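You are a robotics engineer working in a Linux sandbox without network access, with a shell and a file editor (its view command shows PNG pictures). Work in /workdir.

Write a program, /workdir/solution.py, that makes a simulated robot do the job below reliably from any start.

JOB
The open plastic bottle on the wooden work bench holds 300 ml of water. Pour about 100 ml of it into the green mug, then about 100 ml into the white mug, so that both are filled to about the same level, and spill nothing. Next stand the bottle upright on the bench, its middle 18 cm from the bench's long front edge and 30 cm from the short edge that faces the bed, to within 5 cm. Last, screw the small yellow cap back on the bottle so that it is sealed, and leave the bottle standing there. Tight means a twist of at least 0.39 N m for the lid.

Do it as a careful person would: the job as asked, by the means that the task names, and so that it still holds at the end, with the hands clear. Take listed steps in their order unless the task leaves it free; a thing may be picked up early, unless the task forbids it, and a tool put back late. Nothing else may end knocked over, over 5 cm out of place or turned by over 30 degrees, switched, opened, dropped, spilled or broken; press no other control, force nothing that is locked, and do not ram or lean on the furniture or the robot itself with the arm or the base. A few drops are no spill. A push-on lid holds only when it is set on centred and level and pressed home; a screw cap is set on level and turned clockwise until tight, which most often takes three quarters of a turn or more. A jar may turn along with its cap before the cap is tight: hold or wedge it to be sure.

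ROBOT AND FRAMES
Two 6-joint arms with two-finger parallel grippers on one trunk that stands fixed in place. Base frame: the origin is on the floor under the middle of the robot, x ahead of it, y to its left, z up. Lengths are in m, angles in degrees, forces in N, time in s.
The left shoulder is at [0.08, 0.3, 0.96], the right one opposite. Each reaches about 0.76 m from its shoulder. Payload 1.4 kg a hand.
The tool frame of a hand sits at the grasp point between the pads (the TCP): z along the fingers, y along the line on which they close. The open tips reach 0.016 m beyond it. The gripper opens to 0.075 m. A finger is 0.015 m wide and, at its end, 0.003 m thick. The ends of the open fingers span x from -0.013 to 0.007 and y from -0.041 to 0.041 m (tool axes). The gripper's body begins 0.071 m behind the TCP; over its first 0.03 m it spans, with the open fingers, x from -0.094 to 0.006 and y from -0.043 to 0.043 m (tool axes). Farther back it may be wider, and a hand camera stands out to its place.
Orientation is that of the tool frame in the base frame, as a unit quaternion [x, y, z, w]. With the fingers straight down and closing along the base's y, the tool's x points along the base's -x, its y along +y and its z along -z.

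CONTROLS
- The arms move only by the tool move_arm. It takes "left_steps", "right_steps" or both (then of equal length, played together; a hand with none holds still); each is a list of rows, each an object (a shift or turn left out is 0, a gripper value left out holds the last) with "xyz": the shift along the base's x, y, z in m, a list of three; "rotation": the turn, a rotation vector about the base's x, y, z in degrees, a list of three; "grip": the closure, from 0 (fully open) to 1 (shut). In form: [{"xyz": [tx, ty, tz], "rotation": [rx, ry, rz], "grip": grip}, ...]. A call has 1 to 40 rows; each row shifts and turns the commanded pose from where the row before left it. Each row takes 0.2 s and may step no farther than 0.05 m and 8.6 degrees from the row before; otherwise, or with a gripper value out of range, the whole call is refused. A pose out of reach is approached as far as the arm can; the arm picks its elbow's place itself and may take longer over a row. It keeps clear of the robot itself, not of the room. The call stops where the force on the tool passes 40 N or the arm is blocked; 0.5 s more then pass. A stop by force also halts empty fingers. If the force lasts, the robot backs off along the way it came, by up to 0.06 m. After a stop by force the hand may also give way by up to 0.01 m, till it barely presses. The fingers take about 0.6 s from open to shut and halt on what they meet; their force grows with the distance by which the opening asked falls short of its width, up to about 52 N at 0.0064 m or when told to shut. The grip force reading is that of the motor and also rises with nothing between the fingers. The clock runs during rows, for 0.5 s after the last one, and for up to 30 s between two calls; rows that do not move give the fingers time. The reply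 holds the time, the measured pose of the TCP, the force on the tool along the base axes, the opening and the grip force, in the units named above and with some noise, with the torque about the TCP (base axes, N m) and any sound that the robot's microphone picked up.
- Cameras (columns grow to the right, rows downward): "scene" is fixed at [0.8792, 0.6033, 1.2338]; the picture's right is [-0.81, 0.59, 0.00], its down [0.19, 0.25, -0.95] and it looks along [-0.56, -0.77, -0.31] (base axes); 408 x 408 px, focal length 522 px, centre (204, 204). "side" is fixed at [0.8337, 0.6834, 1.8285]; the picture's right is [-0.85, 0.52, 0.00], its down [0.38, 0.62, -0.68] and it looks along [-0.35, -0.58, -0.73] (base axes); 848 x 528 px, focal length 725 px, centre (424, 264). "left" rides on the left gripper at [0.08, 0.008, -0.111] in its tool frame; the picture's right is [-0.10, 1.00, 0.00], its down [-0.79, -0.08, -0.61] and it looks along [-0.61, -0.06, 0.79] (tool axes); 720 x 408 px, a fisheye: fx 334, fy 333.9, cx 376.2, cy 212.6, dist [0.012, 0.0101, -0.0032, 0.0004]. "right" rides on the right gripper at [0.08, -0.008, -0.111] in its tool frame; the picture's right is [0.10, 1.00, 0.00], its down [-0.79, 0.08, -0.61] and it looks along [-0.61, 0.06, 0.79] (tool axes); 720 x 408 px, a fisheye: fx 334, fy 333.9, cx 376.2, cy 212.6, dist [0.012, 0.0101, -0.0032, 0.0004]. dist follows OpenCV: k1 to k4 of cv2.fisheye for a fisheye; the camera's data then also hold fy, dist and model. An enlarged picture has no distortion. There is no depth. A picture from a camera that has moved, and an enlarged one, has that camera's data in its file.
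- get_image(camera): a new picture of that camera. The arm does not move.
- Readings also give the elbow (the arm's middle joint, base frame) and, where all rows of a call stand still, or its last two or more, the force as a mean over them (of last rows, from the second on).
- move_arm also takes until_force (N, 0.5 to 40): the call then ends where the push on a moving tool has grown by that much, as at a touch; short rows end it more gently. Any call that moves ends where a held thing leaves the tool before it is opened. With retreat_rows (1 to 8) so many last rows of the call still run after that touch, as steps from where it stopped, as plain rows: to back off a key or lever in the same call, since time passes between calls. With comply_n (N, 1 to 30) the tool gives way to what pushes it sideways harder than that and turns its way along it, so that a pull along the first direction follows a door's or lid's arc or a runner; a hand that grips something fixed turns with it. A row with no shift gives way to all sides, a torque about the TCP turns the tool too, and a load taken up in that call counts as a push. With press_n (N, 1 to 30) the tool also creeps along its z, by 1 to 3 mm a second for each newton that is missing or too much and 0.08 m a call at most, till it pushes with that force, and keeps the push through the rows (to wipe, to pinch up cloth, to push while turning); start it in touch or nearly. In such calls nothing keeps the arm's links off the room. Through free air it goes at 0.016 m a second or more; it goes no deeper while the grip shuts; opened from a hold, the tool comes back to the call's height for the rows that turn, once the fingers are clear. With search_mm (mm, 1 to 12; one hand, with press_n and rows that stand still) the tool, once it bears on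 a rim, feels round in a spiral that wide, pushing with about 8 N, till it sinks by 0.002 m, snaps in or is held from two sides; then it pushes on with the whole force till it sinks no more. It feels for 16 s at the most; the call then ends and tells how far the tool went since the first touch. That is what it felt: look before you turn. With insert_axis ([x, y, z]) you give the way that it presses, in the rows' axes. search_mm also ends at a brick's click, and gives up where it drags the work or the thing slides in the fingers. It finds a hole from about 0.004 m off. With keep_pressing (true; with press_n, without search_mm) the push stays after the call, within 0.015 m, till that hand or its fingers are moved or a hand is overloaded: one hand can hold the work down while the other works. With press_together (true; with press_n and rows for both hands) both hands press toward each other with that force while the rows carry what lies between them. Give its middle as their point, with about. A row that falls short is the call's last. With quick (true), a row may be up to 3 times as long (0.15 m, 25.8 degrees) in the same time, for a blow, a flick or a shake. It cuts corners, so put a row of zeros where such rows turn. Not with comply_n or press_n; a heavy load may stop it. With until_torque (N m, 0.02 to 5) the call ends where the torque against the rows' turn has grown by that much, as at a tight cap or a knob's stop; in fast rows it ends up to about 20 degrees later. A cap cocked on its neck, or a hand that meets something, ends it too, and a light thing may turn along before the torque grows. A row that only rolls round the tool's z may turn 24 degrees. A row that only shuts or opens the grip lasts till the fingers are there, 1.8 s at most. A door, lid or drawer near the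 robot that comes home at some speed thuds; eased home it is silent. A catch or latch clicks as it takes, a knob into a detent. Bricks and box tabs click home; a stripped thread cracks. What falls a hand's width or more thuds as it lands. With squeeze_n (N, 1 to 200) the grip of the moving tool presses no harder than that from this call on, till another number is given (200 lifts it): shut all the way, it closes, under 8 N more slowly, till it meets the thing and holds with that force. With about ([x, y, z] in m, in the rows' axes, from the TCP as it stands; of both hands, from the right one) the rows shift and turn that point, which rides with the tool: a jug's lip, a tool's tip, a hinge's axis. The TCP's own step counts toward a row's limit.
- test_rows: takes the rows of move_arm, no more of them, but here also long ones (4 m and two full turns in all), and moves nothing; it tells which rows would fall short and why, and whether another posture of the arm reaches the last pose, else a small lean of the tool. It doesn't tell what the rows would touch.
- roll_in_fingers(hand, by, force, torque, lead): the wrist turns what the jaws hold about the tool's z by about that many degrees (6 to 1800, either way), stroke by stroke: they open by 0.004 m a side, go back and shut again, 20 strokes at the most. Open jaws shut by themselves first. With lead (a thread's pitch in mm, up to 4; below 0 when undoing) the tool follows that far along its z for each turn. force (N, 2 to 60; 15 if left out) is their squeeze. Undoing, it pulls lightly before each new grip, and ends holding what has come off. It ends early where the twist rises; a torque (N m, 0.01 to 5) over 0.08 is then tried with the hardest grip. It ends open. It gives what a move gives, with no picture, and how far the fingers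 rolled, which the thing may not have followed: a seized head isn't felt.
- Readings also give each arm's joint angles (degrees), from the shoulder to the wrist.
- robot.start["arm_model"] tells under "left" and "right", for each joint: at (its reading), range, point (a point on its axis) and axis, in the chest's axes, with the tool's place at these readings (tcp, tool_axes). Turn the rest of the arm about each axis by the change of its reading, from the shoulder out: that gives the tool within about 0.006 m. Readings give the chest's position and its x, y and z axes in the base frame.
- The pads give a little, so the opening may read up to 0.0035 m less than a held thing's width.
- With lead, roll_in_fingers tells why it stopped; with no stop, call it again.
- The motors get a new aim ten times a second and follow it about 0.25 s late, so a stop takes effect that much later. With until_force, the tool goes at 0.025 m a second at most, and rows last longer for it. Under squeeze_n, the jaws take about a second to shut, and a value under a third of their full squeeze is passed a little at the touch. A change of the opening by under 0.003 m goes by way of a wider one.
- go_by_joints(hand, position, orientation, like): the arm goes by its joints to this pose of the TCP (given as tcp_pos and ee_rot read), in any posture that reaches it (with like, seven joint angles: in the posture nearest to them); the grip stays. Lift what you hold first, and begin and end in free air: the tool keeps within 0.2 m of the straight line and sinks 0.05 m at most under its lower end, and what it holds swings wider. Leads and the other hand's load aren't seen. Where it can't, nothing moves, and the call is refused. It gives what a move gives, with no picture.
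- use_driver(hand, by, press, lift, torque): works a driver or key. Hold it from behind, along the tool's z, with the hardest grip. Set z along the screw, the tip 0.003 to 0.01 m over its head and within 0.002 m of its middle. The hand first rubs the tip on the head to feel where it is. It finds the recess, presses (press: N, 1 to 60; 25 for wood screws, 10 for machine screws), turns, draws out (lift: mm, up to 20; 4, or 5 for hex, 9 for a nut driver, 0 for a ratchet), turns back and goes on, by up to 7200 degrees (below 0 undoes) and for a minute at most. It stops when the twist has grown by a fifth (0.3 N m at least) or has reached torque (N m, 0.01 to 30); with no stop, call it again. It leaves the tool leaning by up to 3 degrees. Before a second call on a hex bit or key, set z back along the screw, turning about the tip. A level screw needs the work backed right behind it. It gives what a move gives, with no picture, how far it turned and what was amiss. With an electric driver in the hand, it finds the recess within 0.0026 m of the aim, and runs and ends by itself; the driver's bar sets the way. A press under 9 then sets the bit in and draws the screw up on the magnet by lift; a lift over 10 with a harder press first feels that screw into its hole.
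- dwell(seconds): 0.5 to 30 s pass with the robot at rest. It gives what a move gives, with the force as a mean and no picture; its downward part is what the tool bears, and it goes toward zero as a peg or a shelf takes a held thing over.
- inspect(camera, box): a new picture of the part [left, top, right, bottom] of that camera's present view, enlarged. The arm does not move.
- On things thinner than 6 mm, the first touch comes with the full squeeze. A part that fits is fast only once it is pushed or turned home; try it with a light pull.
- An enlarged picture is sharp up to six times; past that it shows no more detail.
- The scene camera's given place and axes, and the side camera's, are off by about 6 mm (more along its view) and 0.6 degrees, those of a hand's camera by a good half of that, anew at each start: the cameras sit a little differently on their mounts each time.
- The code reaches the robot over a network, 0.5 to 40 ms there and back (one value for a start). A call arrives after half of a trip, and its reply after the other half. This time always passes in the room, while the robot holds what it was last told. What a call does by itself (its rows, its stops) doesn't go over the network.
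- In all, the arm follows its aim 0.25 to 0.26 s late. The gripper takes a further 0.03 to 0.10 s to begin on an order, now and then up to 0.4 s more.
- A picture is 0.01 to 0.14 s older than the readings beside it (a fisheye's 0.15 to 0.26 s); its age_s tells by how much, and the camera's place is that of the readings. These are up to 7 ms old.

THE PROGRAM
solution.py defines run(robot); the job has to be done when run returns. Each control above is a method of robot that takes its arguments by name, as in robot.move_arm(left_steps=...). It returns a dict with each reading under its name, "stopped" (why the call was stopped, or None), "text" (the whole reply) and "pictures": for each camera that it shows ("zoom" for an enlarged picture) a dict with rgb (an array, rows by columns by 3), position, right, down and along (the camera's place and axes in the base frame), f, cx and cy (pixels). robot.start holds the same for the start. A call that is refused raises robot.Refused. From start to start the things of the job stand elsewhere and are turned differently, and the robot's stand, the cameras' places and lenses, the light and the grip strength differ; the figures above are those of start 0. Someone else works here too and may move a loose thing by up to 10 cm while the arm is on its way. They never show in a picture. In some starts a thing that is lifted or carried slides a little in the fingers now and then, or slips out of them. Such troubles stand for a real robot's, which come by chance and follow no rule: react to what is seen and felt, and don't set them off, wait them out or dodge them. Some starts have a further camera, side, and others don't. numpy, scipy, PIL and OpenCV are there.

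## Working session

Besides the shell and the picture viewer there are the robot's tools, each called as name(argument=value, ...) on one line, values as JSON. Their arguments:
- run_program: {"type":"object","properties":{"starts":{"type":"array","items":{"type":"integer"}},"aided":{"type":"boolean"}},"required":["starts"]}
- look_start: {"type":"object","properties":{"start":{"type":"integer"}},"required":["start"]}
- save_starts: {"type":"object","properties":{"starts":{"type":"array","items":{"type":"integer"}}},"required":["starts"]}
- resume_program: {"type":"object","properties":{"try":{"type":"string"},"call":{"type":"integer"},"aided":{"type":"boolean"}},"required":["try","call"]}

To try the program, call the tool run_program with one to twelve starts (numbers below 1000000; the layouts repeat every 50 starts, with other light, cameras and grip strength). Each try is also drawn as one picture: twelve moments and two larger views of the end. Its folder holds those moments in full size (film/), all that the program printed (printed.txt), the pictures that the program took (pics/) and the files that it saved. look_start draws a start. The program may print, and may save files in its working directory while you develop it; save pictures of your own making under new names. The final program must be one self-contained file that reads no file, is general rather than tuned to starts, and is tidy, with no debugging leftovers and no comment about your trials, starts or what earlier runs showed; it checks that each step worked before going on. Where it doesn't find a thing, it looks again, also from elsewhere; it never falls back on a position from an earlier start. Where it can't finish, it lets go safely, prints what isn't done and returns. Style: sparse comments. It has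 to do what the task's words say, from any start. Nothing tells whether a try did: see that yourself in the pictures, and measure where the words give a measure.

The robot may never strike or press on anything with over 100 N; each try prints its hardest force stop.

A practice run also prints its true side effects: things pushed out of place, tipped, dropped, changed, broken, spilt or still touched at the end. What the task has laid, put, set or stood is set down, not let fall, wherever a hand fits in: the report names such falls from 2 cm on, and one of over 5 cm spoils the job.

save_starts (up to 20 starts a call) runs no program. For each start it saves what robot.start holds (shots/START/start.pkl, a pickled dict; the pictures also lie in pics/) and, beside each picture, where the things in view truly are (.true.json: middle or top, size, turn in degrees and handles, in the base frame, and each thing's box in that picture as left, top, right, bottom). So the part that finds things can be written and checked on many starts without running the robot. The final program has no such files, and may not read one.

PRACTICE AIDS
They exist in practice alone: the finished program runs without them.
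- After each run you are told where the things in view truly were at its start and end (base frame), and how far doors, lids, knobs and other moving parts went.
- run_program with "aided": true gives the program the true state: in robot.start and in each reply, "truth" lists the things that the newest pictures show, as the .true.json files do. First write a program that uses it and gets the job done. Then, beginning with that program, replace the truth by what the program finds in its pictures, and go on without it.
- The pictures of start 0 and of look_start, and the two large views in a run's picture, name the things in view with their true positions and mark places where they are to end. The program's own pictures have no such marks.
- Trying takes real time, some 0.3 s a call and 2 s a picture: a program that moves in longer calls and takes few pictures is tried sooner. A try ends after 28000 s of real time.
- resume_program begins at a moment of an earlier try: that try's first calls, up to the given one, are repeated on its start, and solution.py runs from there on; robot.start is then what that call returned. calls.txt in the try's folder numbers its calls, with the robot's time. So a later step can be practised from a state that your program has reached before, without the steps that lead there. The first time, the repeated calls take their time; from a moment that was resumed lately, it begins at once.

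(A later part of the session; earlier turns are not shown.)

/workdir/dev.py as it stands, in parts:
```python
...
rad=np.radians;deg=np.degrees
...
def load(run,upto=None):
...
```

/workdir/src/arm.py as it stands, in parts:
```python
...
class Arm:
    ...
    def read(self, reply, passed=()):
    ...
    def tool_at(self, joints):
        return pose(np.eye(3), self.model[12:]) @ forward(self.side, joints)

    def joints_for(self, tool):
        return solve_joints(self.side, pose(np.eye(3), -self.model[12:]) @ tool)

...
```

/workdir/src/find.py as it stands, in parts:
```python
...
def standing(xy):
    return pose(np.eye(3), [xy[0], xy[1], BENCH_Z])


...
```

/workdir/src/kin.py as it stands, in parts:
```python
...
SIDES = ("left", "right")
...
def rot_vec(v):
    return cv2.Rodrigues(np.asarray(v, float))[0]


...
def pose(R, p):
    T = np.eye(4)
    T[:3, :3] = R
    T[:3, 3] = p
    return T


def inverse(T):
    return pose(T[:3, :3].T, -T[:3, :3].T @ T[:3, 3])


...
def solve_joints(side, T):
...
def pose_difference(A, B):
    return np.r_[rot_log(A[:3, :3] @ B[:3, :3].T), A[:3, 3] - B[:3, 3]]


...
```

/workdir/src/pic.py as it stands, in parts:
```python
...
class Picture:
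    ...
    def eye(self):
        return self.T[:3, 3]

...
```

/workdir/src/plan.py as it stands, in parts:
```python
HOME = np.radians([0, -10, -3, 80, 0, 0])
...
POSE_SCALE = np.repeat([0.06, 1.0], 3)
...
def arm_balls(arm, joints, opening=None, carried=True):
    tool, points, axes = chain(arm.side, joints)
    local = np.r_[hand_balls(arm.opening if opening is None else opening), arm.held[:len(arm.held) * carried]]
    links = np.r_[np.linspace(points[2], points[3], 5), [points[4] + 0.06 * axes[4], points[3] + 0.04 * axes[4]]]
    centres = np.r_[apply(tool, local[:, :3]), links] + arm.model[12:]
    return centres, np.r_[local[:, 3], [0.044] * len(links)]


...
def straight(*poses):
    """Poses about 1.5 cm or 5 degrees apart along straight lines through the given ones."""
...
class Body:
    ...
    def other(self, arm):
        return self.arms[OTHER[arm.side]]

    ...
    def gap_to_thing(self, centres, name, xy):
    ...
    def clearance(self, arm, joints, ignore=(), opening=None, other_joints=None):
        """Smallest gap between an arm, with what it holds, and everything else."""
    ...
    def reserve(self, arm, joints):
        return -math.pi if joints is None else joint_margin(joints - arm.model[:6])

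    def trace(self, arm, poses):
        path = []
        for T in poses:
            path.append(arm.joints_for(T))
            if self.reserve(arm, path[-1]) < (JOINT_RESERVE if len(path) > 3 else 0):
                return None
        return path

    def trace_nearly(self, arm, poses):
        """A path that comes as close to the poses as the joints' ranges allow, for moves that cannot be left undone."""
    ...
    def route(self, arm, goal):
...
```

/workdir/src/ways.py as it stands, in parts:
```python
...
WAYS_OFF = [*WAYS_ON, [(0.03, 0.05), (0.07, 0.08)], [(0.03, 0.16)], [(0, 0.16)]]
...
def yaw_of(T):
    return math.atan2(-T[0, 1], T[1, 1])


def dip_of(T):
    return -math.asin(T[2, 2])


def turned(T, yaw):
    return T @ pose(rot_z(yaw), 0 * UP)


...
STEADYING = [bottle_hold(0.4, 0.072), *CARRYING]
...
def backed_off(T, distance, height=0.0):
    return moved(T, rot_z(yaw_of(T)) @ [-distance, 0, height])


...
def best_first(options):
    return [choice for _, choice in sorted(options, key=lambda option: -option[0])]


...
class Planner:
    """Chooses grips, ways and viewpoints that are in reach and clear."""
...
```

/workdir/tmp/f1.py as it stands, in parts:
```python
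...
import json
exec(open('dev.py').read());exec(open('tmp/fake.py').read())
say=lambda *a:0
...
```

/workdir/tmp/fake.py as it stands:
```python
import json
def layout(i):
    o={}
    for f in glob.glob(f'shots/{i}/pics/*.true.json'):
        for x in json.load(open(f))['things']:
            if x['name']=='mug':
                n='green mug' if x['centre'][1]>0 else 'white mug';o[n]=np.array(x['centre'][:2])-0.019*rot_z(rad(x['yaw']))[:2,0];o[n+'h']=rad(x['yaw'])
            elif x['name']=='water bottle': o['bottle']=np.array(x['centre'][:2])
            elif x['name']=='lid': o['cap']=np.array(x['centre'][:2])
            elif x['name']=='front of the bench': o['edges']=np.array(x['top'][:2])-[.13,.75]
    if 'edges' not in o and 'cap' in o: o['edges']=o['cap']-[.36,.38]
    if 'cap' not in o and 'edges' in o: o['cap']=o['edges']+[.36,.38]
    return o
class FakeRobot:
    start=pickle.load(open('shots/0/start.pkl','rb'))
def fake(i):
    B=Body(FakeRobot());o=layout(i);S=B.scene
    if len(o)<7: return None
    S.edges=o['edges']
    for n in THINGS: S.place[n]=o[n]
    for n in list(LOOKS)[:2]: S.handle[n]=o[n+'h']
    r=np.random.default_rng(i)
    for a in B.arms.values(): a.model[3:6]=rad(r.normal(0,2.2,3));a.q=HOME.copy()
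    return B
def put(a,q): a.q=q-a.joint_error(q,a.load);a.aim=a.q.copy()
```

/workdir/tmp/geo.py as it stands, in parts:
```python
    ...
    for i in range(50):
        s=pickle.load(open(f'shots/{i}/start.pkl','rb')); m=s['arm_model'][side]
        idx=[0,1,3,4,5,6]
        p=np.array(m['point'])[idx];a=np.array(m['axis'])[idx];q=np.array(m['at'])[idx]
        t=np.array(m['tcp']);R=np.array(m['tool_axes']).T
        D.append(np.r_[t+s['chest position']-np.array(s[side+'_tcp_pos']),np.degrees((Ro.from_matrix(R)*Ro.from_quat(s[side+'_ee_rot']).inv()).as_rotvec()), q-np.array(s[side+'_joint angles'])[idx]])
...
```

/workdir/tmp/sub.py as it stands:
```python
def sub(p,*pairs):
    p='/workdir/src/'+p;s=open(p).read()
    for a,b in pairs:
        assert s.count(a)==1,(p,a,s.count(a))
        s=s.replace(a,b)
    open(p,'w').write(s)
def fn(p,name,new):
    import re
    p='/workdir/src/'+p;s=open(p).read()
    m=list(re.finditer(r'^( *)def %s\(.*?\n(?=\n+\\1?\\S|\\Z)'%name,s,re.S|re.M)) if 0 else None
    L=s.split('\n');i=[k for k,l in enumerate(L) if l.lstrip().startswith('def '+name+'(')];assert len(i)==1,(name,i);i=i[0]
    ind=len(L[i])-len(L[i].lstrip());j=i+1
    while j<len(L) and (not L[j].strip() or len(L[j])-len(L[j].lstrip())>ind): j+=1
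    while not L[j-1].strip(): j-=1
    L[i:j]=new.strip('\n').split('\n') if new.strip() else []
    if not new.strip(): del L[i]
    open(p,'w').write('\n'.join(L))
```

run_program(starts=[316835,905173,160127,796367,473265,478711,503540,24282,905150,511705,937218,117701])

```text
start 316835: the program ran to its end; ended at 435 s after 406 calls; force stops 0; side effects: none; picture: runs/043_start316835/film.png
truly, at the start (base frame, m): water bottle middle [0.577, 0.097, 0.866], turned -18.0 degrees; mug middle [0.55, 0.29, 0.807], turned -133.0 degrees; mug middle [0.589, -0.153, 0.807], turned -24.0 degrees; front of the bench top [0.46, 0.45, 0.76], turned -90.0 degrees; purple sleep mask middle [0.701, 0.28, 0.763], its own corners [[0.669, 0.355, 0.763], [0.641, 0.224, 0.763], [0.728, 0.208, 0.763], [0.755, 0.335, 0.763]], 91% lying open; lid middle [0.69, 0.08, 0.766], turned -90.0 degrees; purple sleep mask middle [0.696, 0.55, 0.763], its own corners [[0.64, 0.61, 0.763], [0.659, 0.478, 0.763], [0.746, 0.491, 0.763], [0.728, 0.62, 0.763]], 91% lying open
truly, at the end (base frame, m): water bottle middle [0.51, 0.008, 0.866], turned -28.0 degrees; mug middle [0.55, 0.29, 0.807], turned -133.0 degrees; mug middle [0.589, -0.153, 0.807], turned -24.0 degrees; front of the bench top [0.46, 0.45, 0.76], turned -90.0 degrees; lid middle [0.51, 0.008, 0.97], turned -40.0 degrees
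truly, parts that move: right bench drawer slides from 0 (shut) to 390 (open) mm: 0 at the start, 0 to 0 on the way, 0 at the end; upper mask drawer slides from 0 (shut) to 170 (open) mm: 0 at the start, 0 to 0 on the way, 0 at the end; lower mask drawer slides from 0 (shut) to 170 (open) mm: 0 at the start, 0 to 0 on the way, 0 at the end; left bench drawer slides from 0 (shut) to 390 (open) mm: 0 at the start, 0 to 0 on the way, 0 at the end
The green mug holds about 103 ml, going by its waterline.
The white mug holds about 102 ml, going by its waterline.
The cap is tight, at a twist of about 0.73 N m.
The bottle stands 0.3 cm from its place.

start 905173: the program ran to its end; ended at 490 s after 421 calls; force stops 0; side effects: none; picture: runs/043_start905173/film.png
truly, at the start (base frame, m): water bottle middle [0.536, -0.122, 0.866], turned 53.0 degrees; mug middle [0.447, 0.224, 0.807], turned 110.0 degrees; mug middle [0.449, -0.319, 0.807], turned 162.0 degrees; front of the bench top [0.41, 0.35, 0.76], turned -90.0 degrees; purple sleep mask middle [0.651, 0.18, 0.763], its own corners [[0.619, 0.255, 0.763], [0.591, 0.124, 0.763], [0.678, 0.108, 0.763], [0.705, 0.235, 0.763]], 91% lying open; purple sleep mask middle [0.646, 0.45, 0.763], its own corners [[0.59, 0.51, 0.763], [0.609, 0.378, 0.763], [0.696, 0.391, 0.763], [0.678, 0.52, 0.763]], 91% lying open; lid middle [0.64, -0.02, 0.766], turned -90.0 degrees
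truly, at the end (base frame, m): water bottle middle [0.47, -0.102, 0.866], turned 2.0 degrees; mug middle [0.447, 0.224, 0.807], turned 110.0 degrees; mug middle [0.449, -0.319, 0.807], turned 162.0 degrees; front of the bench top [0.41, 0.35, 0.76], turned -90.0 degrees; lid middle [0.47, -0.102, 0.97], turned -23.0 degrees
truly, parts that move: upper mask drawer slides from 0 (shut) to 170 (open) mm: 0 at the start, 0 to 0 on the way, 0 at the end; lower mask drawer slides from 0 (shut) to 170 (open) mm: 0 at the start, 0 to 0 on the way, 0 at the end
Trouble: the bottle has slipped in the fingers.
The green mug holds about 101 ml, going by its waterline.
The white mug holds about 97 ml, going by its waterline.
The cap is tight, at a twist of about 0.70 N m.
The bottle stands 1.1 cm from its place.

start 160127: the program ran to its end; ended at 430 s after 366 calls; force stops 0; side effects: none; picture: runs/043_start160127/film.png
truly, at the start (base frame, m): water bottle middle [0.535, -0.083, 0.866], turned 150.0 degrees; mug middle [0.356, 0.266, 0.807], turned 116.0 degrees; mug middle [0.54, -0.263, 0.807], turned -14.0 degrees; front of the bench top [0.41, 0.4, 0.76], turned -90.0 degrees; purple sleep mask middle [0.651, 0.23, 0.763], its own corners [[0.619, 0.305, 0.763], [0.591, 0.174, 0.763], [0.678, 0.158, 0.763], [0.705, 0.285, 0.763]], 91% lying open; purple sleep mask middle [0.646, 0.5, 0.763], its own corners [[0.59, 0.56, 0.763], [0.609, 0.428, 0.763], [0.696, 0.441, 0.763], [0.678, 0.57, 0.763]], 91% lying open; lid middle [0.64, 0.03, 0.766], turned -90.0 degrees; blue sleep mask middle [0.798, 0.167, 0.768], its own corners [[0.847, 0.169, 0.763], [0.847, 0.169, 0.768], [0.762, 0.19, 0.768], [0.762, 0.191, 0.763]], 46% lying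 open
truly, at the end (base frame, m): water bottle middle [0.464, -0.052, 0.866], turned 148.0 degrees; mug middle [0.356, 0.266, 0.807], turned 116.0 degrees; mug middle [0.54, -0.263, 0.807], turned -14.0 degrees; front of the bench top [0.41, 0.4, 0.76], turned -90.0 degrees; lid middle [0.464, -0.052, 0.97], turned -40.0 degrees
truly, parts that move: upper mask drawer slides from 0 (shut) to 170 (open) mm: 0 at the start, 0 to 0 on the way, 0 at the end; lower mask drawer slides from 0 (shut) to 170 (open) mm: 0 at the start, 0 to 0 on the way, 0 at the end
The green mug holds about 104 ml, going by its waterline.
The white mug holds about 99 ml, going by its waterline.
The cap is tight, at a twist of about 0.76 N m.
The bottle stands 0.6 cm from its place.

start 796367: the program ran to its end; ended at 421 s after 392 calls; force stops 0; side effects: none; picture: runs/043_start796367/film.png
truly, at the start (base frame, m): water bottle middle [0.491, 0.089, 0.866], turned -44.0 degrees; mug middle [0.353, 0.172, 0.807], turned -124.0 degrees; mug middle [0.482, -0.235, 0.807], turned 137.0 degrees; front of the bench top [0.41, 0.45, 0.76], turned -90.0 degrees; purple sleep mask middle [0.651, 0.28, 0.763], its own corners [[0.619, 0.355, 0.763], [0.591, 0.224, 0.763], [0.678, 0.208, 0.763], [0.705, 0.335, 0.763]], 91% lying open; lid middle [0.64, 0.08, 0.766], turned -90.0 degrees; purple sleep mask middle [0.646, 0.55, 0.763], its own corners [[0.59, 0.61, 0.763], [0.609, 0.478, 0.763], [0.696, 0.491, 0.763], [0.678, 0.62, 0.763]], 91% lying open; blue sleep mask middle [0.798, 0.217, 0.768], its own corners [[0.847, 0.219, 0.763], [0.847, 0.219, 0.768], [0.762, 0.24, 0.768], [0.762, 0.241, 0.763]], 46% lying open
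truly, at the end (base frame, m): water bottle middle [0.457, -0.007, 0.866], turned -42.0 degrees; mug middle [0.353, 0.172, 0.807], turned -124.0 degrees; mug middle [0.482, -0.235, 0.807], turned 137.0 degrees; front of the bench top [0.41, 0.45, 0.76], turned -90.0 degrees; lid middle [0.457, -0.007, 0.97], turned -39.0 degrees
truly, parts that move: upper mask drawer slides from 0 (shut) to 170 (open) mm: 0 at the start, 0 to 0 on the way, 0 at the end; lower mask drawer slides from 0 (shut) to 170 (open) mm: 0 at the start, 0 to 0 on the way, 0 at the end
The green mug holds about 102 ml, going by its waterline.
The white mug holds about 98 ml, going by its waterline.
The cap is tight, at a twist of about 0.79 N m.
The bottle stands 1.0 cm from its place.

start 473265: the program ran to its end; ended at 421 s after 357 calls; force stops 0; side effects: none; picture: runs/043_start473265/film.png
truly, at the start (base frame, m): water bottle middle [0.579, -0.061, 0.866], turned 5.0 degrees; mug middle [0.522, 0.127, 0.807], turned -52.0 degrees; mug middle [0.522, -0.183, 0.807], turned 75.0 degrees; front of the bench top [0.46, 0.45, 0.76], turned -90.0 degrees; purple sleep mask middle [0.701, 0.28, 0.763], its own corners [[0.669, 0.355, 0.763], [0.641, 0.224, 0.763], [0.728, 0.208, 0.763], [0.755, 0.335, 0.763]], 91% lying open; lid middle [0.69, 0.08, 0.766], turned -90.0 degrees; purple sleep mask middle [0.696, 0.55, 0.763], its own corners [[0.64, 0.61, 0.763], [0.659, 0.478, 0.763], [0.746, 0.491, 0.763], [0.728, 0.62, 0.763]], 91% lying open
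truly, at the end (base frame, m): water bottle middle [0.515, -0.003, 0.866], turned 72.0 degrees; mug middle [0.522, 0.127, 0.807], turned -52.0 degrees; mug middle [0.522, -0.183, 0.807], turned 75.0 degrees; front of the bench top [0.46, 0.45, 0.76], turned -90.0 degrees; lid middle [0.515, -0.003, 0.97], turned -8.0 degrees
truly, parts that move: right bench drawer slides from 0 (shut) to 390 (open) mm: 0 at the start, 0 to 0 on the way, 0 at the end; upper mask drawer slides from 0 (shut) to 170 (open) mm: 0 at the start, 0 to 0 on the way, 0 at the end; lower mask drawer slides from 0 (shut) to 170 (open) mm: 0 at the start, 0 to 0 on the way, 0 at the end
The green mug holds about 105 ml, going by its waterline.
The white mug holds about 98 ml, going by its waterline.
The cap is tight, at a twist of about 0.73 N m.
The bottle stands 0.8 cm from its place.

start 478711: the program ran to its end; ended at 590 s after 510 calls; force stops 0; side effects: none; picture: runs/043_start478711/film.png
truly, at the start (base frame, m): water bottle middle [0.445, -0.005, 0.866], turned -58.0 degrees; mug middle [0.392, 0.168, 0.807], turned -54.0 degrees; mug middle [0.395, -0.25, 0.807], turned -124.0 degrees; front of the bench top [0.41, 0.35, 0.76], turned -90.0 degrees; purple sleep mask middle [0.651, 0.18, 0.763], its own corners [[0.619, 0.255, 0.763], [0.591, 0.124, 0.763], [0.678, 0.108, 0.763], [0.705, 0.235, 0.763]], 91% lying open; purple sleep mask middle [0.646, 0.45, 0.763], its own corners [[0.59, 0.51, 0.763], [0.609, 0.378, 0.763], [0.696, 0.391, 0.763], [0.678, 0.52, 0.763]], 91% lying open; lid middle [0.64, -0.02, 0.766], turned -90.0 degrees
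truly, at the end (base frame, m): water bottle middle [0.464, -0.093, 0.866], turned -63.0 degrees; mug middle [0.392, 0.168, 0.807], turned -54.0 degrees; mug middle [0.395, -0.25, 0.807], turned -123.0 degrees; front of the bench top [0.41, 0.35, 0.76], turned -90.0 degrees; lid middle [0.464, -0.093, 0.97], turned -28.0 degrees
truly, parts that move: upper mask drawer slides from 0 (shut) to 170 (open) mm: 0 at the start, 0 to 0 on the way, 0 at the end; lower mask drawer slides from 0 (shut) to 170 (open) mm: 0 at the start, 0 to 0 on the way, 0 at the end
The green mug holds about 94 ml, going by its waterline.
Trouble: the bottle has slipped in the fingers.
The white mug holds about 101 ml, going by its waterline.
Trouble: a move fell short.
The cap is tight, at a twist of about 0.72 N m.
Trouble: the left hand has no way to or from the bottle.
Trouble: the left hand has no way to or from the bottle.
Trouble: the left hand has no way to or from the bottle.
Trouble: the left hand has no way to or from the bottle.
Trouble: the left hand has no way to or from the bottle.
The bottle stands 0.5 cm from its place.

start 503540: the program ran to its end; ended at 560 s after 494 calls; force stops 0; side effects: none; picture: runs/043_start503540/film.png
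truly, at the start (base frame, m): water bottle middle [0.526, -0.029, 0.866], turned -147.0 degrees; mug middle [0.429, 0.278, 0.807], turned 46.0 degrees; mug middle [0.561, -0.158, 0.807], turned -130.0 degrees; front of the bench top [0.46, 0.5, 0.76], turned -90.0 degrees; right bench drawer middle [0.578, 0.279, 0.646], slid to 0.0 (shut 0.0, open 0.39); purple sleep mask middle [0.701, 0.33, 0.763], its own corners [[0.669, 0.405, 0.763], [0.641, 0.274, 0.763], [0.728, 0.258, 0.763], [0.755, 0.385, 0.763]], 91% lying open; lid middle [0.69, 0.13, 0.766], turned -90.0 degrees; purple sleep mask middle [0.696, 0.6, 0.763], its own corners [[0.64, 0.66, 0.763], [0.659, 0.528, 0.763], [0.746, 0.541, 0.763], [0.728, 0.67, 0.763]], 91% lying open
truly, at the end (base frame, m): water bottle middle [0.511, 0.051, 0.866], turned -145.0 degrees; mug middle [0.429, 0.278, 0.807], turned 46.0 degrees; mug middle [0.561, -0.158, 0.807], turned -130.0 degrees; front of the bench top [0.46, 0.5, 0.76], turned -90.0 degrees; lid middle [0.511, 0.051, 0.97], turned -45.0 degrees
truly, parts that move: right bench drawer slides from 0 (shut) to 390 (open) mm: 0 at the start, 0 to 0 on the way, 0 at the end; upper mask drawer slides from 0 (shut) to 170 (open) mm: 0 at the start, 0 to 0 on the way, 0 at the end; lower mask drawer slides from 0 (shut) to 170 (open) mm: 0 at the start, 0 to 0 on the way, 0 at the end
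The green mug holds about 100 ml, going by its waterline.
Trouble: the bottle has slipped in the fingers.
Trouble: the bottle has slipped in the fingers.
Trouble: the bottle has slipped in the fingers.
The white mug holds about 101 ml, going by its waterline.
The cap is tight, at a twist of about 0.70 N m.
The bottle stands 0.1 cm from its place.

start 24282: the program ran to its end; ended at 464 s after 392 calls; force stops 0; side effects: none; picture: runs/043_start24282/film.png
truly, at the start (base frame, m): water bottle middle [0.478, 0.064, 0.866], turned 121.0 degrees; mug middle [0.331, 0.161, 0.807], turned 115.0 degrees; mug middle [0.395, -0.143, 0.807], turned 52.0 degrees; front of the bench top [0.36, 0.45, 0.76], turned -90.0 degrees; purple sleep mask middle [0.601, 0.28, 0.763], its own corners [[0.569, 0.355, 0.763], [0.541, 0.224, 0.763], [0.628, 0.208, 0.763], [0.655, 0.335, 0.763]], 91% lying open; lid middle [0.59, 0.08, 0.766], turned -90.0 degrees; purple sleep mask middle [0.596, 0.55, 0.763], its own corners [[0.54, 0.61, 0.763], [0.559, 0.478, 0.763], [0.646, 0.491, 0.763], [0.628, 0.62, 0.763]], 91% lying open; blue sleep mask middle [0.748, 0.217, 0.768], its own corners [[0.797, 0.219, 0.763], [0.797, 0.219, 0.768], [0.712, 0.24, 0.768], [0.712, 0.241, 0.763]], 46% lying open
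truly, at the end (base frame, m): water bottle middle [0.411, -0.003, 0.866], turned 122.0 degrees; mug middle [0.331, 0.161, 0.807], turned 115.0 degrees; mug middle [0.395, -0.143, 0.807], turned 52.0 degrees; front of the bench top [0.36, 0.45, 0.76], turned -90.0 degrees; lid middle [0.411, -0.003, 0.97], turned 0.0 degrees; purple sleep mask middle [0.601, 0.28, 0.763], its own corners [[0.569, 0.355, 0.763], [0.541, 0.224, 0.763], [0.628, 0.208, 0.763], [0.655, 0.335, 0.763]], 91% lying open
truly, parts that move: upper mask drawer slides from 0 (shut) to 170 (open) mm: 0 at the start, 0 to 0 on the way, 0 at the end; lower mask drawer slides from 0 (shut) to 170 (open) mm: 0 at the start, 0 to 0 on the way, 0 at the end
The green mug holds about 100 ml, going by its waterline.
The white mug holds about 105 ml, going by its waterline.
The cap is tight, at a twist of about 0.74 N m.
The bottle stands 0.6 cm from its place.

start 905150: the program ran to its end; ended at 583 s after 494 calls; force stops 0; side effects: none; picture: runs/043_start905150/film.png
truly, at the start (base frame, m): water bottle middle [0.532, -0.08, 0.866], turned -166.0 degrees; mug middle [0.434, 0.155, 0.807], turned -171.0 degrees; mug middle [0.403, -0.247, 0.807], turned -35.0 degrees; front of the bench top [0.41, 0.45, 0.76], turned -90.0 degrees; purple sleep mask middle [0.651, 0.28, 0.763], its own corners [[0.619, 0.355, 0.763], [0.591, 0.224, 0.763], [0.678, 0.208, 0.763], [0.705, 0.335, 0.763]], 91% lying open; lid middle [0.64, 0.08, 0.766], turned -90.0 degrees; purple sleep mask middle [0.646, 0.55, 0.763], its own corners [[0.59, 0.61, 0.763], [0.609, 0.478, 0.763], [0.696, 0.491, 0.763], [0.678, 0.62, 0.763]], 91% lying open; blue sleep mask middle [0.798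, 0.217, 0.768], its own corners [[0.847, 0.219, 0.763], [0.847, 0.219, 0.768], [0.762, 0.24, 0.768], [0.762, 0.241, 0.763]], 46% lying open
truly, at the end (base frame, m): water bottle middle [0.461, -0.001, 0.866], turned -159.0 degrees; mug middle [0.434, 0.157, 0.807], turned -173.0 degrees; mug middle [0.499, -0.218, 0.807], turned -30.0 degrees; front of the bench top [0.41, 0.45, 0.76], turned -90.0 degrees; lid middle [0.461, -0.001, 0.97], turned -14.0 degrees
truly, parts that move: upper mask drawer slides from 0 (shut) to 170 (open) mm: 0 at the start, 0 to 0 on the way, 0 at the end; lower mask drawer slides from 0 (shut) to 170 (open) mm: 0 at the start, 0 to 0 on the way, 0 at the end
Trouble: the bottle has slipped in the fingers.
The green mug holds about 103 ml, going by its waterline.
Trouble: the white mug does not show where it was.
The white mug holds about 111 ml, going by its waterline.
The cap is tight, at a twist of about 0.76 N m.
The bottle stands 0.2 cm from its place.

start 511705: the program ran to its end; ended at 477 s after 408 calls; force stops 0; side effects: none; picture: runs/043_start511705/film.png
truly, at the start (base frame, m): water bottle middle [0.472, -0.076, 0.866], turned 3.0 degrees; mug middle [0.369, 0.236, 0.807], turned -88.0 degrees; mug middle [0.439, -0.195, 0.807], turned -103.0 degrees; front of the bench top [0.41, 0.45, 0.76], turned -90.0 degrees; purple sleep mask middle [0.651, 0.28, 0.763], its own corners [[0.619, 0.355, 0.763], [0.591, 0.224, 0.763], [0.678, 0.208, 0.763], [0.705, 0.335, 0.763]], 91% lying open; lid middle [0.64, 0.08, 0.766], turned -90.0 degrees; purple sleep mask middle [0.646, 0.55, 0.763], its own corners [[0.59, 0.61, 0.763], [0.609, 0.478, 0.763], [0.696, 0.491, 0.763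], [0.678, 0.62, 0.763]], 91% lying open; blue sleep mask middle [0.798, 0.217, 0.768], its own corners [[0.847, 0.219, 0.763], [0.847, 0.219, 0.768], [0.762, 0.24, 0.768], [0.762, 0.241, 0.763]], 46% lying open
truly, at the end (base frame, m): water bottle middle [0.463, -0.006, 0.866], turned 48.0 degrees; mug middle [0.369, 0.236, 0.807], turned -88.0 degrees; mug middle [0.439, -0.195, 0.807], turned -103.0 degrees; front of the bench top [0.41, 0.45, 0.76], turned -90.0 degrees; lid middle [0.463, -0.006, 0.97], turned -40.0 degrees
truly, parts that move: upper mask drawer slides from 0 (shut) to 170 (open) mm: 0 at the start, 0 to 0 on the way, 0 at the end; lower mask drawer slides from 0 (shut) to 170 (open) mm: 0 at the start, 0 to 0 on the way, 0 at the end
The green mug holds about 101 ml, going by its waterline.
The white mug holds about 107 ml, going by its waterline.
The cap is tight, at a twist of about 0.73 N m.
The bottle stands 0.7 cm from its place.

start 937218: the program ran to its end; ended at 475 s after 404 calls; force stops 0; side effects: none; picture: runs/043_start937218/film.png
truly, at the start (base frame, m): water bottle middle [0.444, 0.077, 0.866], turned -59.0 degrees; mug middle [0.411, 0.238, 0.807], turned -67.0 degrees; mug middle [0.406, -0.183, 0.807], turned -94.0 degrees; front of the bench top [0.36, 0.45, 0.76], turned -90.0 degrees; purple sleep mask middle [0.601, 0.28, 0.763], its own corners [[0.569, 0.355, 0.763], [0.541, 0.224, 0.763], [0.628, 0.208, 0.763], [0.655, 0.335, 0.763]], 91% lying open; lid middle [0.59, 0.08, 0.766], turned -90.0 degrees; purple sleep mask middle [0.596, 0.55, 0.763], its own corners [[0.54, 0.61, 0.763], [0.559, 0.478, 0.763], [0.646, 0.491, 0.763], [0.628, 0.62, 0.763]], 91% lying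 open; blue sleep mask middle [0.748, 0.217, 0.768], its own corners [[0.797, 0.219, 0.763], [0.797, 0.219, 0.768], [0.712, 0.24, 0.768], [0.712, 0.241, 0.763]], 46% lying open
truly, at the end (base frame, m): water bottle middle [0.402, 0.006, 0.866], turned -93.0 degrees; mug middle [0.411, 0.238, 0.807], turned -67.0 degrees; mug middle [0.406, -0.183, 0.807], turned -94.0 degrees; front of the bench top [0.36, 0.45, 0.76], turned -90.0 degrees; lid middle [0.402, 0.006, 0.97], turned -53.0 degrees
truly, parts that move: upper mask drawer slides from 0 (shut) to 170 (open) mm: 0 at the start, 0 to 0 on the way, 0 at the end; lower mask drawer slides from 0 (shut) to 170 (open) mm: 0 at the start, 0 to 0 on the way, 0 at the end
The green mug holds about 107 ml, going by its waterline.
The white mug holds about 109 ml, going by its waterline.
Trouble: the bottle has slipped in the fingers.
The cap is tight, at a twist of about 0.71 N m.
The bottle stands 1.0 cm from its place.

start 117701: the program ran to its end; ended at 463 s after 410 calls; force stops 0; side effects: none; picture: runs/043_start117701/film.png
truly, at the start (base frame, m): water bottle middle [0.532, -0.145, 0.866], turned -133.0 degrees; mug middle [0.347, 0.26, 0.807], turned 139.0 degrees; mug middle [0.414, -0.229, 0.807], turned -94.0 degrees; front of the bench top [0.41, 0.4, 0.76], turned -90.0 degrees; purple sleep mask middle [0.651, 0.23, 0.763], its own corners [[0.619, 0.305, 0.763], [0.591, 0.174, 0.763], [0.678, 0.158, 0.763], [0.705, 0.285, 0.763]], 91% lying open; purple sleep mask middle [0.646, 0.5, 0.763], its own corners [[0.59, 0.56, 0.763], [0.609, 0.428, 0.763], [0.696, 0.441, 0.763], [0.678, 0.57, 0.763]], 91% lying open; lid middle [0.64, 0.03, 0.766], turned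 -90.0 degrees; blue sleep mask middle [0.798, 0.167, 0.768], its own corners [[0.847, 0.169, 0.763], [0.847, 0.169, 0.768], [0.762, 0.19, 0.768], [0.762, 0.191, 0.763]], 46% lying open
truly, at the end (base frame, m): water bottle middle [0.467, -0.046, 0.866], turned -61.0 degrees; mug middle [0.347, 0.26, 0.807], turned 139.0 degrees; mug middle [0.414, -0.229, 0.807], turned -94.0 degrees; front of the bench top [0.41, 0.4, 0.76], turned -90.0 degrees; lid middle [0.467, -0.046, 0.97], turned -29.0 degrees
truly, parts that move: upper mask drawer slides from 0 (shut) to 170 (open) mm: 0 at the start, 0 to 0 on the way, 0 at the end; lower mask drawer slides from 0 (shut) to 170 (open) mm: 0 at the start, 0 to 0 on the way, 0 at the end
The green mug holds about 101 ml, going by its waterline.
The white mug holds about 104 ml, going by its waterline.
The cap is tight, at a twist of about 0.76 N m.
The bottle stands 0.5 cm from its place.
```

save_starts(starts=[316835,905173,160127,796367,473265,478711,503540,24282,905150,511705,937218,117701])

```text
shots/316835: start.pkl, pics/000_scene.true.json, pics/000_right.true.json, pics/000_left.true.json, pics/000_side.true.json
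shots/905173: start.pkl, pics/000_scene.true.json, pics/000_right.true.json, pics/000_left.true.json, pics/000_side.true.json
shots/160127: start.pkl, pics/000_scene.true.json, pics/000_right.true.json, pics/000_left.true.json, pics/000_side.true.json
shots/796367: start.pkl, pics/000_scene.true.json, pics/000_right.true.json, pics/000_left.true.json, pics/000_side.true.json
shots/473265: start.pkl, pics/000_scene.true.json, pics/000_right.true.json, pics/000_left.true.json, pics/000_side.true.json
shots/478711: start.pkl, pics/000_scene.true.json, pics/000_right.true.json, pics/000_left.true.json, pics/000_side.true.json
shots/503540: start.pkl, pics/000_scene.true.json, pics/000_right.true.json, pics/000_left.true.json, pics/000_side.true.json
shots/24282: start.pkl, pics/000_scene.true.json, pics/000_right.true.json, pics/000_left.true.json, pics/000_side.true.json
shots/905150: start.pkl, pics/000_scene.true.json, pics/000_right.true.json, pics/000_left.true.json, pics/000_side.true.json
shots/511705: start.pkl, pics/000_scene.true.json, pics/000_right.true.json, pics/000_left.true.json, pics/000_side.true.json
shots/937218: start.pkl, pics/000_scene.true.json, pics/000_right.true.json, pics/000_left.true.json, pics/000_side.true.json
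shots/117701: start.pkl, pics/000_scene.true.json, pics/000_right.true.json, pics/000_left.true.json, pics/000_side.true.json
```

```bash
cd /workdir; python3 -c "
import numpy as np
a=np.radians(-30);print({(905150,'white mug'):(round(0.499-0.019*float(np.cos(a)),4),round(-0.218-0.019*float(np.sin(a)),4))})" > tmp/moved.txt; rm -f tmp/m.png tmp/m2.png; timeout 560 python3 tmp/f1.py runs/043*; ls tmp/m2.png
```

```text
tmp/m2.png
```

View /workdir/tmp/m2.png

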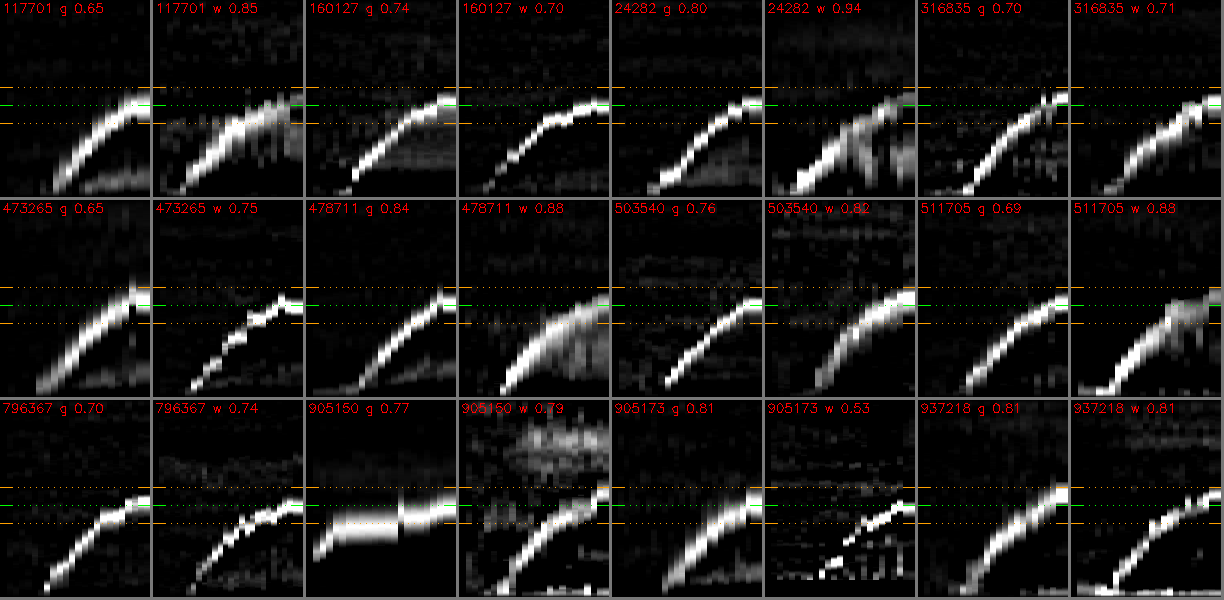

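View /workdir/runs/043_start478711/film.png

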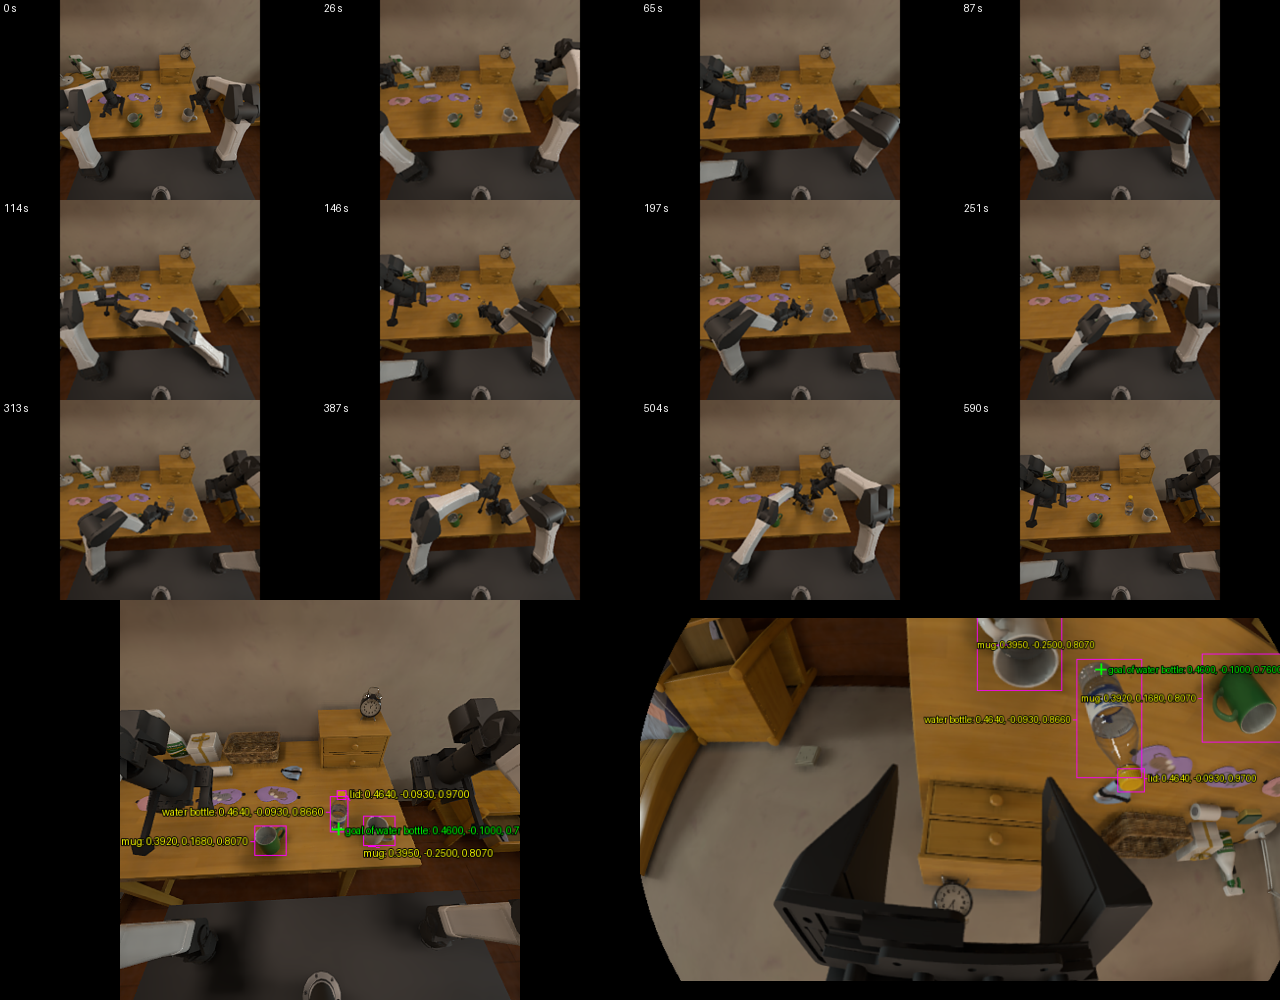

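```bash
cd /workdir; tail -36 runs/043_start478711/calls.txt | tr '\n' ';'; echo; grep -n "JOINT_LOW\|JOINT_HIGH" src/kin.py | head -4; grep -n "def solve_joints" -A32 src/kin.py; grep -n "def joints_for" -A8 src/arm.py; cp tmp/probe.py solution.py
```

```text
475 531.6 s move_arm;476 532.3 s move_arm;477 533.0 s move_arm;478 533.8 s move_arm;479 534.5 s move_arm;480 535.2 s move_arm;481 536.2 s move_arm;482 537.3 s move_arm;483 539.0 s move_arm;484 542.4 s move_arm;485 543.1 s move_arm;486 545.1 s move_arm;487 545.8 s move_arm;488 546.7 s move_arm;489 547.5 s move_arm;490 548.4 s move_arm;491 549.1 s move_arm;492 550.0 s move_arm;493 550.8 s move_arm;494 551.7 s move_arm;495 552.4 s move_arm;496 553.3 s move_arm;497 559.5 s move_arm;498 560.4 s move_arm;499 561.5 s move_arm;500 569.1 s move_arm;501 569.1 s get_image;502 569.2 s get_image;503 574.6 s move_arm;504 574.6 s get_image;505 579.9 s move_arm;506 579.9 s get_image;507 585.2 s move_arm;508 590.2 s move_arm;509 590.2 s get_image;510 590.3 s get_image;
25:JOINT_LOW = np.radians([-140.0, -88.0, -72.0, -88.0, -88.0, -118.0])
26:JOINT_HIGH = np.radians([140.0, 118.0, 85.0, 88.0, 88.0, 118.0])
127:    return float(min((q - JOINT_LOW).min(), (JOINT_HIGH - q).min()))
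104:def solve_joints(side, T):
105-    R = T[:3, :3]
106-    w = T[:3, 3] - R @ WRIST_TO_TCP - [0.06, 0.3 * SIGN[side], SHOULDER_Z]
107-    yaw = math.atan2(w[1], w[0])
108-    M = rot_z(-yaw) @ R @ TOOL_AT_ZERO.T
109-    pitch = math.atan2(-M[2, 0], M[0, 0])
110-    swing = math.asin(max(-1.0, min(1.0, M[1, 0])))
111-    roll = math.atan2(-M[1, 2], M[1, 1])
112-    r = math.hypot(w[0], w[1]) - 0.02 - WRIST_LINK * math.cos(pitch)
113-    h = w[2] + WRIST_LINK * math.sin(pitch)
114-    fore = math.hypot(*FOREARM)
115-    c = (r * r + h * h - UPPER_ARM ** 2 - fore ** 2) / (2 * UPPER_ARM * fore)
116-    if abs(c) >= 1:
117-        return None
118-    bend = math.acos(c)
119-    lift = math.atan2(r, h) - math.atan2(fore * math.sin(bend), UPPER_ARM + fore * c)
120-    elbow = bend - math.atan2(*FOREARM)
121-    return np.array([yaw, lift, elbow, pitch - lift - elbow, swing, roll])
122-
123-
124-def joint_margin(q):
125-    if q is None:
126-        return -math.pi
127-    return float(min((q - JOINT_LOW).min(), (JOINT_HIGH - q).min()))
128-
129-
130-def pose_difference(A, B):
131-    return np.r_[rot_log(A[:3, :3] @ B[:3, :3].T), A[:3, 3] - B[:3, 3]]
132-
133-
134-def shifted(T, change):
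135-    return pose(rot_vec(change[:3]) @ T[:3, :3], T[:3, 3] + change[3:])
68:    def joints_for(self, tool):
69-        return solve_joints(self.side, pose(np.eye(3), -self.model[12:]) @ tool)
70-
71-    @property
72-    def joints(self):
73-        return self.q + self.joint_error(self.q, self.load) + self.play
74-
75-    @property
76-    def tool(self):
```

resume_program(try="043_start478711", call=494, aided=true)

```text
start 478711: the program ran to its end; ended at 552 s after 2 calls; force stops 0; side effects: water bottle is still touched; picture: runs/045_start478711/film.png
truly, at the start (base frame, m): water bottle middle [0.445, -0.005, 0.866], turned -58.0 degrees; mug middle [0.392, 0.168, 0.807], turned -54.0 degrees; mug middle [0.395, -0.25, 0.807], turned -124.0 degrees; front of the bench top [0.41, 0.35, 0.76], turned -90.0 degrees; purple sleep mask middle [0.651, 0.18, 0.763], its own corners [[0.619, 0.255, 0.763], [0.591, 0.124, 0.763], [0.678, 0.108, 0.763], [0.705, 0.235, 0.763]], 91% lying open; purple sleep mask middle [0.646, 0.45, 0.763], its own corners [[0.59, 0.51, 0.763], [0.609, 0.378, 0.763], [0.696, 0.391, 0.763], [0.678, 0.52, 0.763]], 91% lying open; lid middle [0.64, -0.02, 0.766], turned -90.0 degrees
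truly, at the end (base frame, m): water bottle middle [0.468, -0.099, 0.866], turned -68.0 degrees; mug middle [0.392, 0.168, 0.807], turned -54.0 degrees; mug middle [0.395, -0.25, 0.807], turned -123.0 degrees; front of the bench top [0.41, 0.35, 0.76], turned -90.0 degrees; lid middle [0.468, -0.099, 0.97], turned -34.0 degrees; purple sleep mask middle [0.651, 0.18, 0.763], its own corners [[0.619, 0.255, 0.763], [0.591, 0.124, 0.763], [0.678, 0.108, 0.763], [0.705, 0.235, 0.763]], 91% lying open; blue sleep mask middle [0.798, 0.117, 0.768], its own corners [[0.847, 0.119, 0.763], [0.847, 0.119, 0.768], [0.762, 0.14, 0.768], [0.762, 0.141, 0.763]], 46% lying open
truly, parts that move: upper mask drawer slides from 0 (shut) to 170 (open) mm: 0 at the start, 0 to 0 on the way, 0 at the end; lower mask drawer slides from 0 (shut) to 170 (open) mm: 0 at the start, 0 to 0 on the way, 0 at the end
{'time': 551.7, 'left_tcp_pos': [0.4571, -0.1055, 0.8234], 'left_ft_force': [5.9, -2.5, -0.5], 'left_mean force': [6.32, -2.46, -0.87], 'left_grasp_force': 0.6, 'left_joint angles': [31.9, 67.1, 0.0, 51.4, 43.4, 24.1, -73.3], 'right_tcp_pos': [0.324, -0.3007, 1.0983], 'right_ft_force': [1.2, 0.0, -1.5], 'right_mean force': [0.46, 0.56, -1.05], 'right_grasp_force': 0.1, 'right_joint angles': [0.8, -9.9, 0.0, 86.8, 77.4, 91.1, -1.6], "left joints allow a turn about the tool's z of": [40.0, -40.0]}
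[{'name': 'mug', 'centre': [0.392, 0.168, 0.807], 'size': [0.116, 0.078, 0.095], 'yaw': -54.0, 'tilt': 0, 'foot_top_z': [0.76, 0.855], 'handles': [[0.423, 0.124, 0.815]]}, {'name': 'mug', 'centre': [0.395, -0.25, 0.807], 'size': [0.116, 0.078, 0.095], 'yaw': -123.0, 'tilt': 0, 'foot_top_z': [0.76, 0.855], 'handles': [[0.366, -0.295, 0.815]]}]
[{'name': 'mug', 'centre': [0.392, 0.168, 0.807], 'size': [0.116, 0.078, 0.095], 'yaw': -54.0, 'tilt': 0, 'foot_top_z': [0.76, 0.855], 'handles': [[0.423, 0.124, 0.815]]}, {'name': 'mug', 'centre': [0.395, -0.25, 0.807], 'size': [0.116, 0.078, 0.095], 'yaw': -123.0, 'tilt': 0, 'foot_top_z': [0.76, 0.855], 'handles': [[0.366, -0.295, 0.815]]}]
```

```bash
cd /workdir; cp tmp/solution_040.py solution.py
```

```text
(no output)
```

```bash
cd /workdir; python3 - <<'E'
exec(open('/workdir/tmp/sub.py').read())
fn('ways.py','way_off','''
    def way_off(self, arm, grip, ways):
        """The lowest of some ways off the bottle that is in reach, or nearly so, and leaves room; with its path."""
        options = []
        for rank, way in enumerate(ways):
            poses = straight(grip, *[backed_off(grip, *place) for place in way])
            exact = self.body.trace(arm, poses)
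            path = exact or self.body.trace_nearly(arm, poses)
            gap = min(self.body.clearance(arm, joints, ["bottle", "bench"]) for joints in path)
            miss = np.linalg.norm(pose_difference(arm.tool_at(path[-1]), poses[-1]) * POSE_SCALE)
            options.append((bool(exact) + min(gap, 0.02) - 0.003 * rank - miss, (way, path)))
        return best_first(options)[0]
''')
E
cat > tmp/t41.py <<'E'
exec(open('dev.py').read());exec(open('tmp/fake.py').read());say=lambda *a:0
# the replayed posture, from the seven readings
s=pickle.load(open('shots/478711/start.pkl','rb'));M=s['arm_model']['left']
J=M['joints'] if 'joints' in M else [v for k,v in M.items() if isinstance(v,dict)]
J=list(J.values()) if isinstance(J,dict) else J
T=np.eye(4)
for j,q in zip(J,[31.9,67.1,0.0,51.4,43.4,24.1,-73.3]):
    R=rot_vec(np.array(j['axis'])*rad(q-j['at']));T=T@pose(R,np.array(j['point'])-R@j['point'])
T=T@pose(np.array(M['tool_axes']).T,M['tcp']);T[2,3]+=0.96;print(T[:3,3],deg(solve_joints('left',T)),deg(yaw_of(T)),deg(dip_of(T)))
B=fake(11);PL=Planner(B)
for side in SIDES:
  a=B.arms[side];put(B.other(a),HOME)
  for xy in ([0.468,-0.099],[0.41,0.0],[0.51,0.05],[0.46,0.0]):
   xy=np.array(xy);B.scene.place['bottle']=xy
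   for hold in STEADYING[:2]:
    last=None
    for yaw in rad(np.arange(-150,150,0.5)):
        T=turned(standing(xy),yaw)@inverse(hold);q=a.joints_for(T);res=deg(B.reserve(a,q))
        if 0.3<res<1.2 and (last is None or yaw-last>0.5) and B.clearance(a,q,['bottle','bench'],0.075)>0.005:
            last=yaw;put(a,q);a.opening=0.075;way,path=PL.way_off(a,a.tool,WAYS_OFF)
            g=[(B.gap_to_thing(arm_balls(a,q)[0],'bottle',xy)-arm_balls(a,q)[1]).min() for q in [a.joints]+path]
            d=pose_difference(a.tool_at(path[-1]),backed_off(T,*way[-1]))
            put(a,path[-1])
            try: B.route(a,HOME);home='home'
            except Trouble: home='STUCK'
            print(side,xy,f'{deg(yaw):.0f}',deg(q).round(),WAYS_OFF.index(way),f'bottle gap {1000*g[0]:.1f} min {1000*min(g):.1f} end {1000*g[-1]:.0f}; other {1000*min(B.clearance(a,q,["bottle","bench"]) for q in path):.0f}; miss {deg(np.linalg.norm(d[:3])):.1f} deg {1000*np.linalg.norm(d[3:]):.1f} mm',home)
E
python3 tmp/t41.py
```

```text
[0.399 0.297 0.885] [-0.326 26.608  3.24  59.675 -0.375  0.281] -0.6131027513949422 89.18970856293436
left [0.41 0.  ] 43 [ -57.   62.  -31.   81.   65. -115.] 0 bottle gap -1.6 min -1.6 end 40; other 43; miss 9.6 deg 1.4 mm home
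left [0.51 0.05] -110 [-14.  77. -60.  87. -66. 105.] 0 bottle gap -1.6 min -1.6 end 41; other 34; miss 8.3 deg 1.1 mm home
left [0.46 0.  ] 46 [ -52.   73.  -52.   87.   66. -109.] 0 bottle gap -1.6 min -1.6 end 40; other 36; miss 8.7 deg 1.6 mm home
right [ 0.468 -0.099] 112 [   9.   63.  -32.   85.   64. -119.] 1 bottle gap -1.6 min -1.6 end 39; other 20; miss 11.1 deg 1.5 mm home
right [ 0.468 -0.099] -54 [ 44.  59. -26.  82. -72. 117.] 0 bottle gap -0.6 min -1.3 end 33; other 45; miss 9.7 deg 1.4 mm home
right [ 0.468 -0.099] 107 [   9.   60.  -27.   84.   72. -118.] 1 bottle gap -0.6 min -1.6 end 33; other 29; miss 10.6 deg 1.3 mm home
right [0.41 0.  ] -44 [ 57.  63. -32.  83. -65. 116.] 0 bottle gap -1.5 min -1.5 end 40; other 20; miss 9.5 deg 1.4 mm home
right [0.46 0.  ] 119 [  21.   72.  -51.   86.   66. -109.] 0 bottle gap -1.5 min -1.6 end 41; other 63; miss 8.8 deg 1.2 mm home
```

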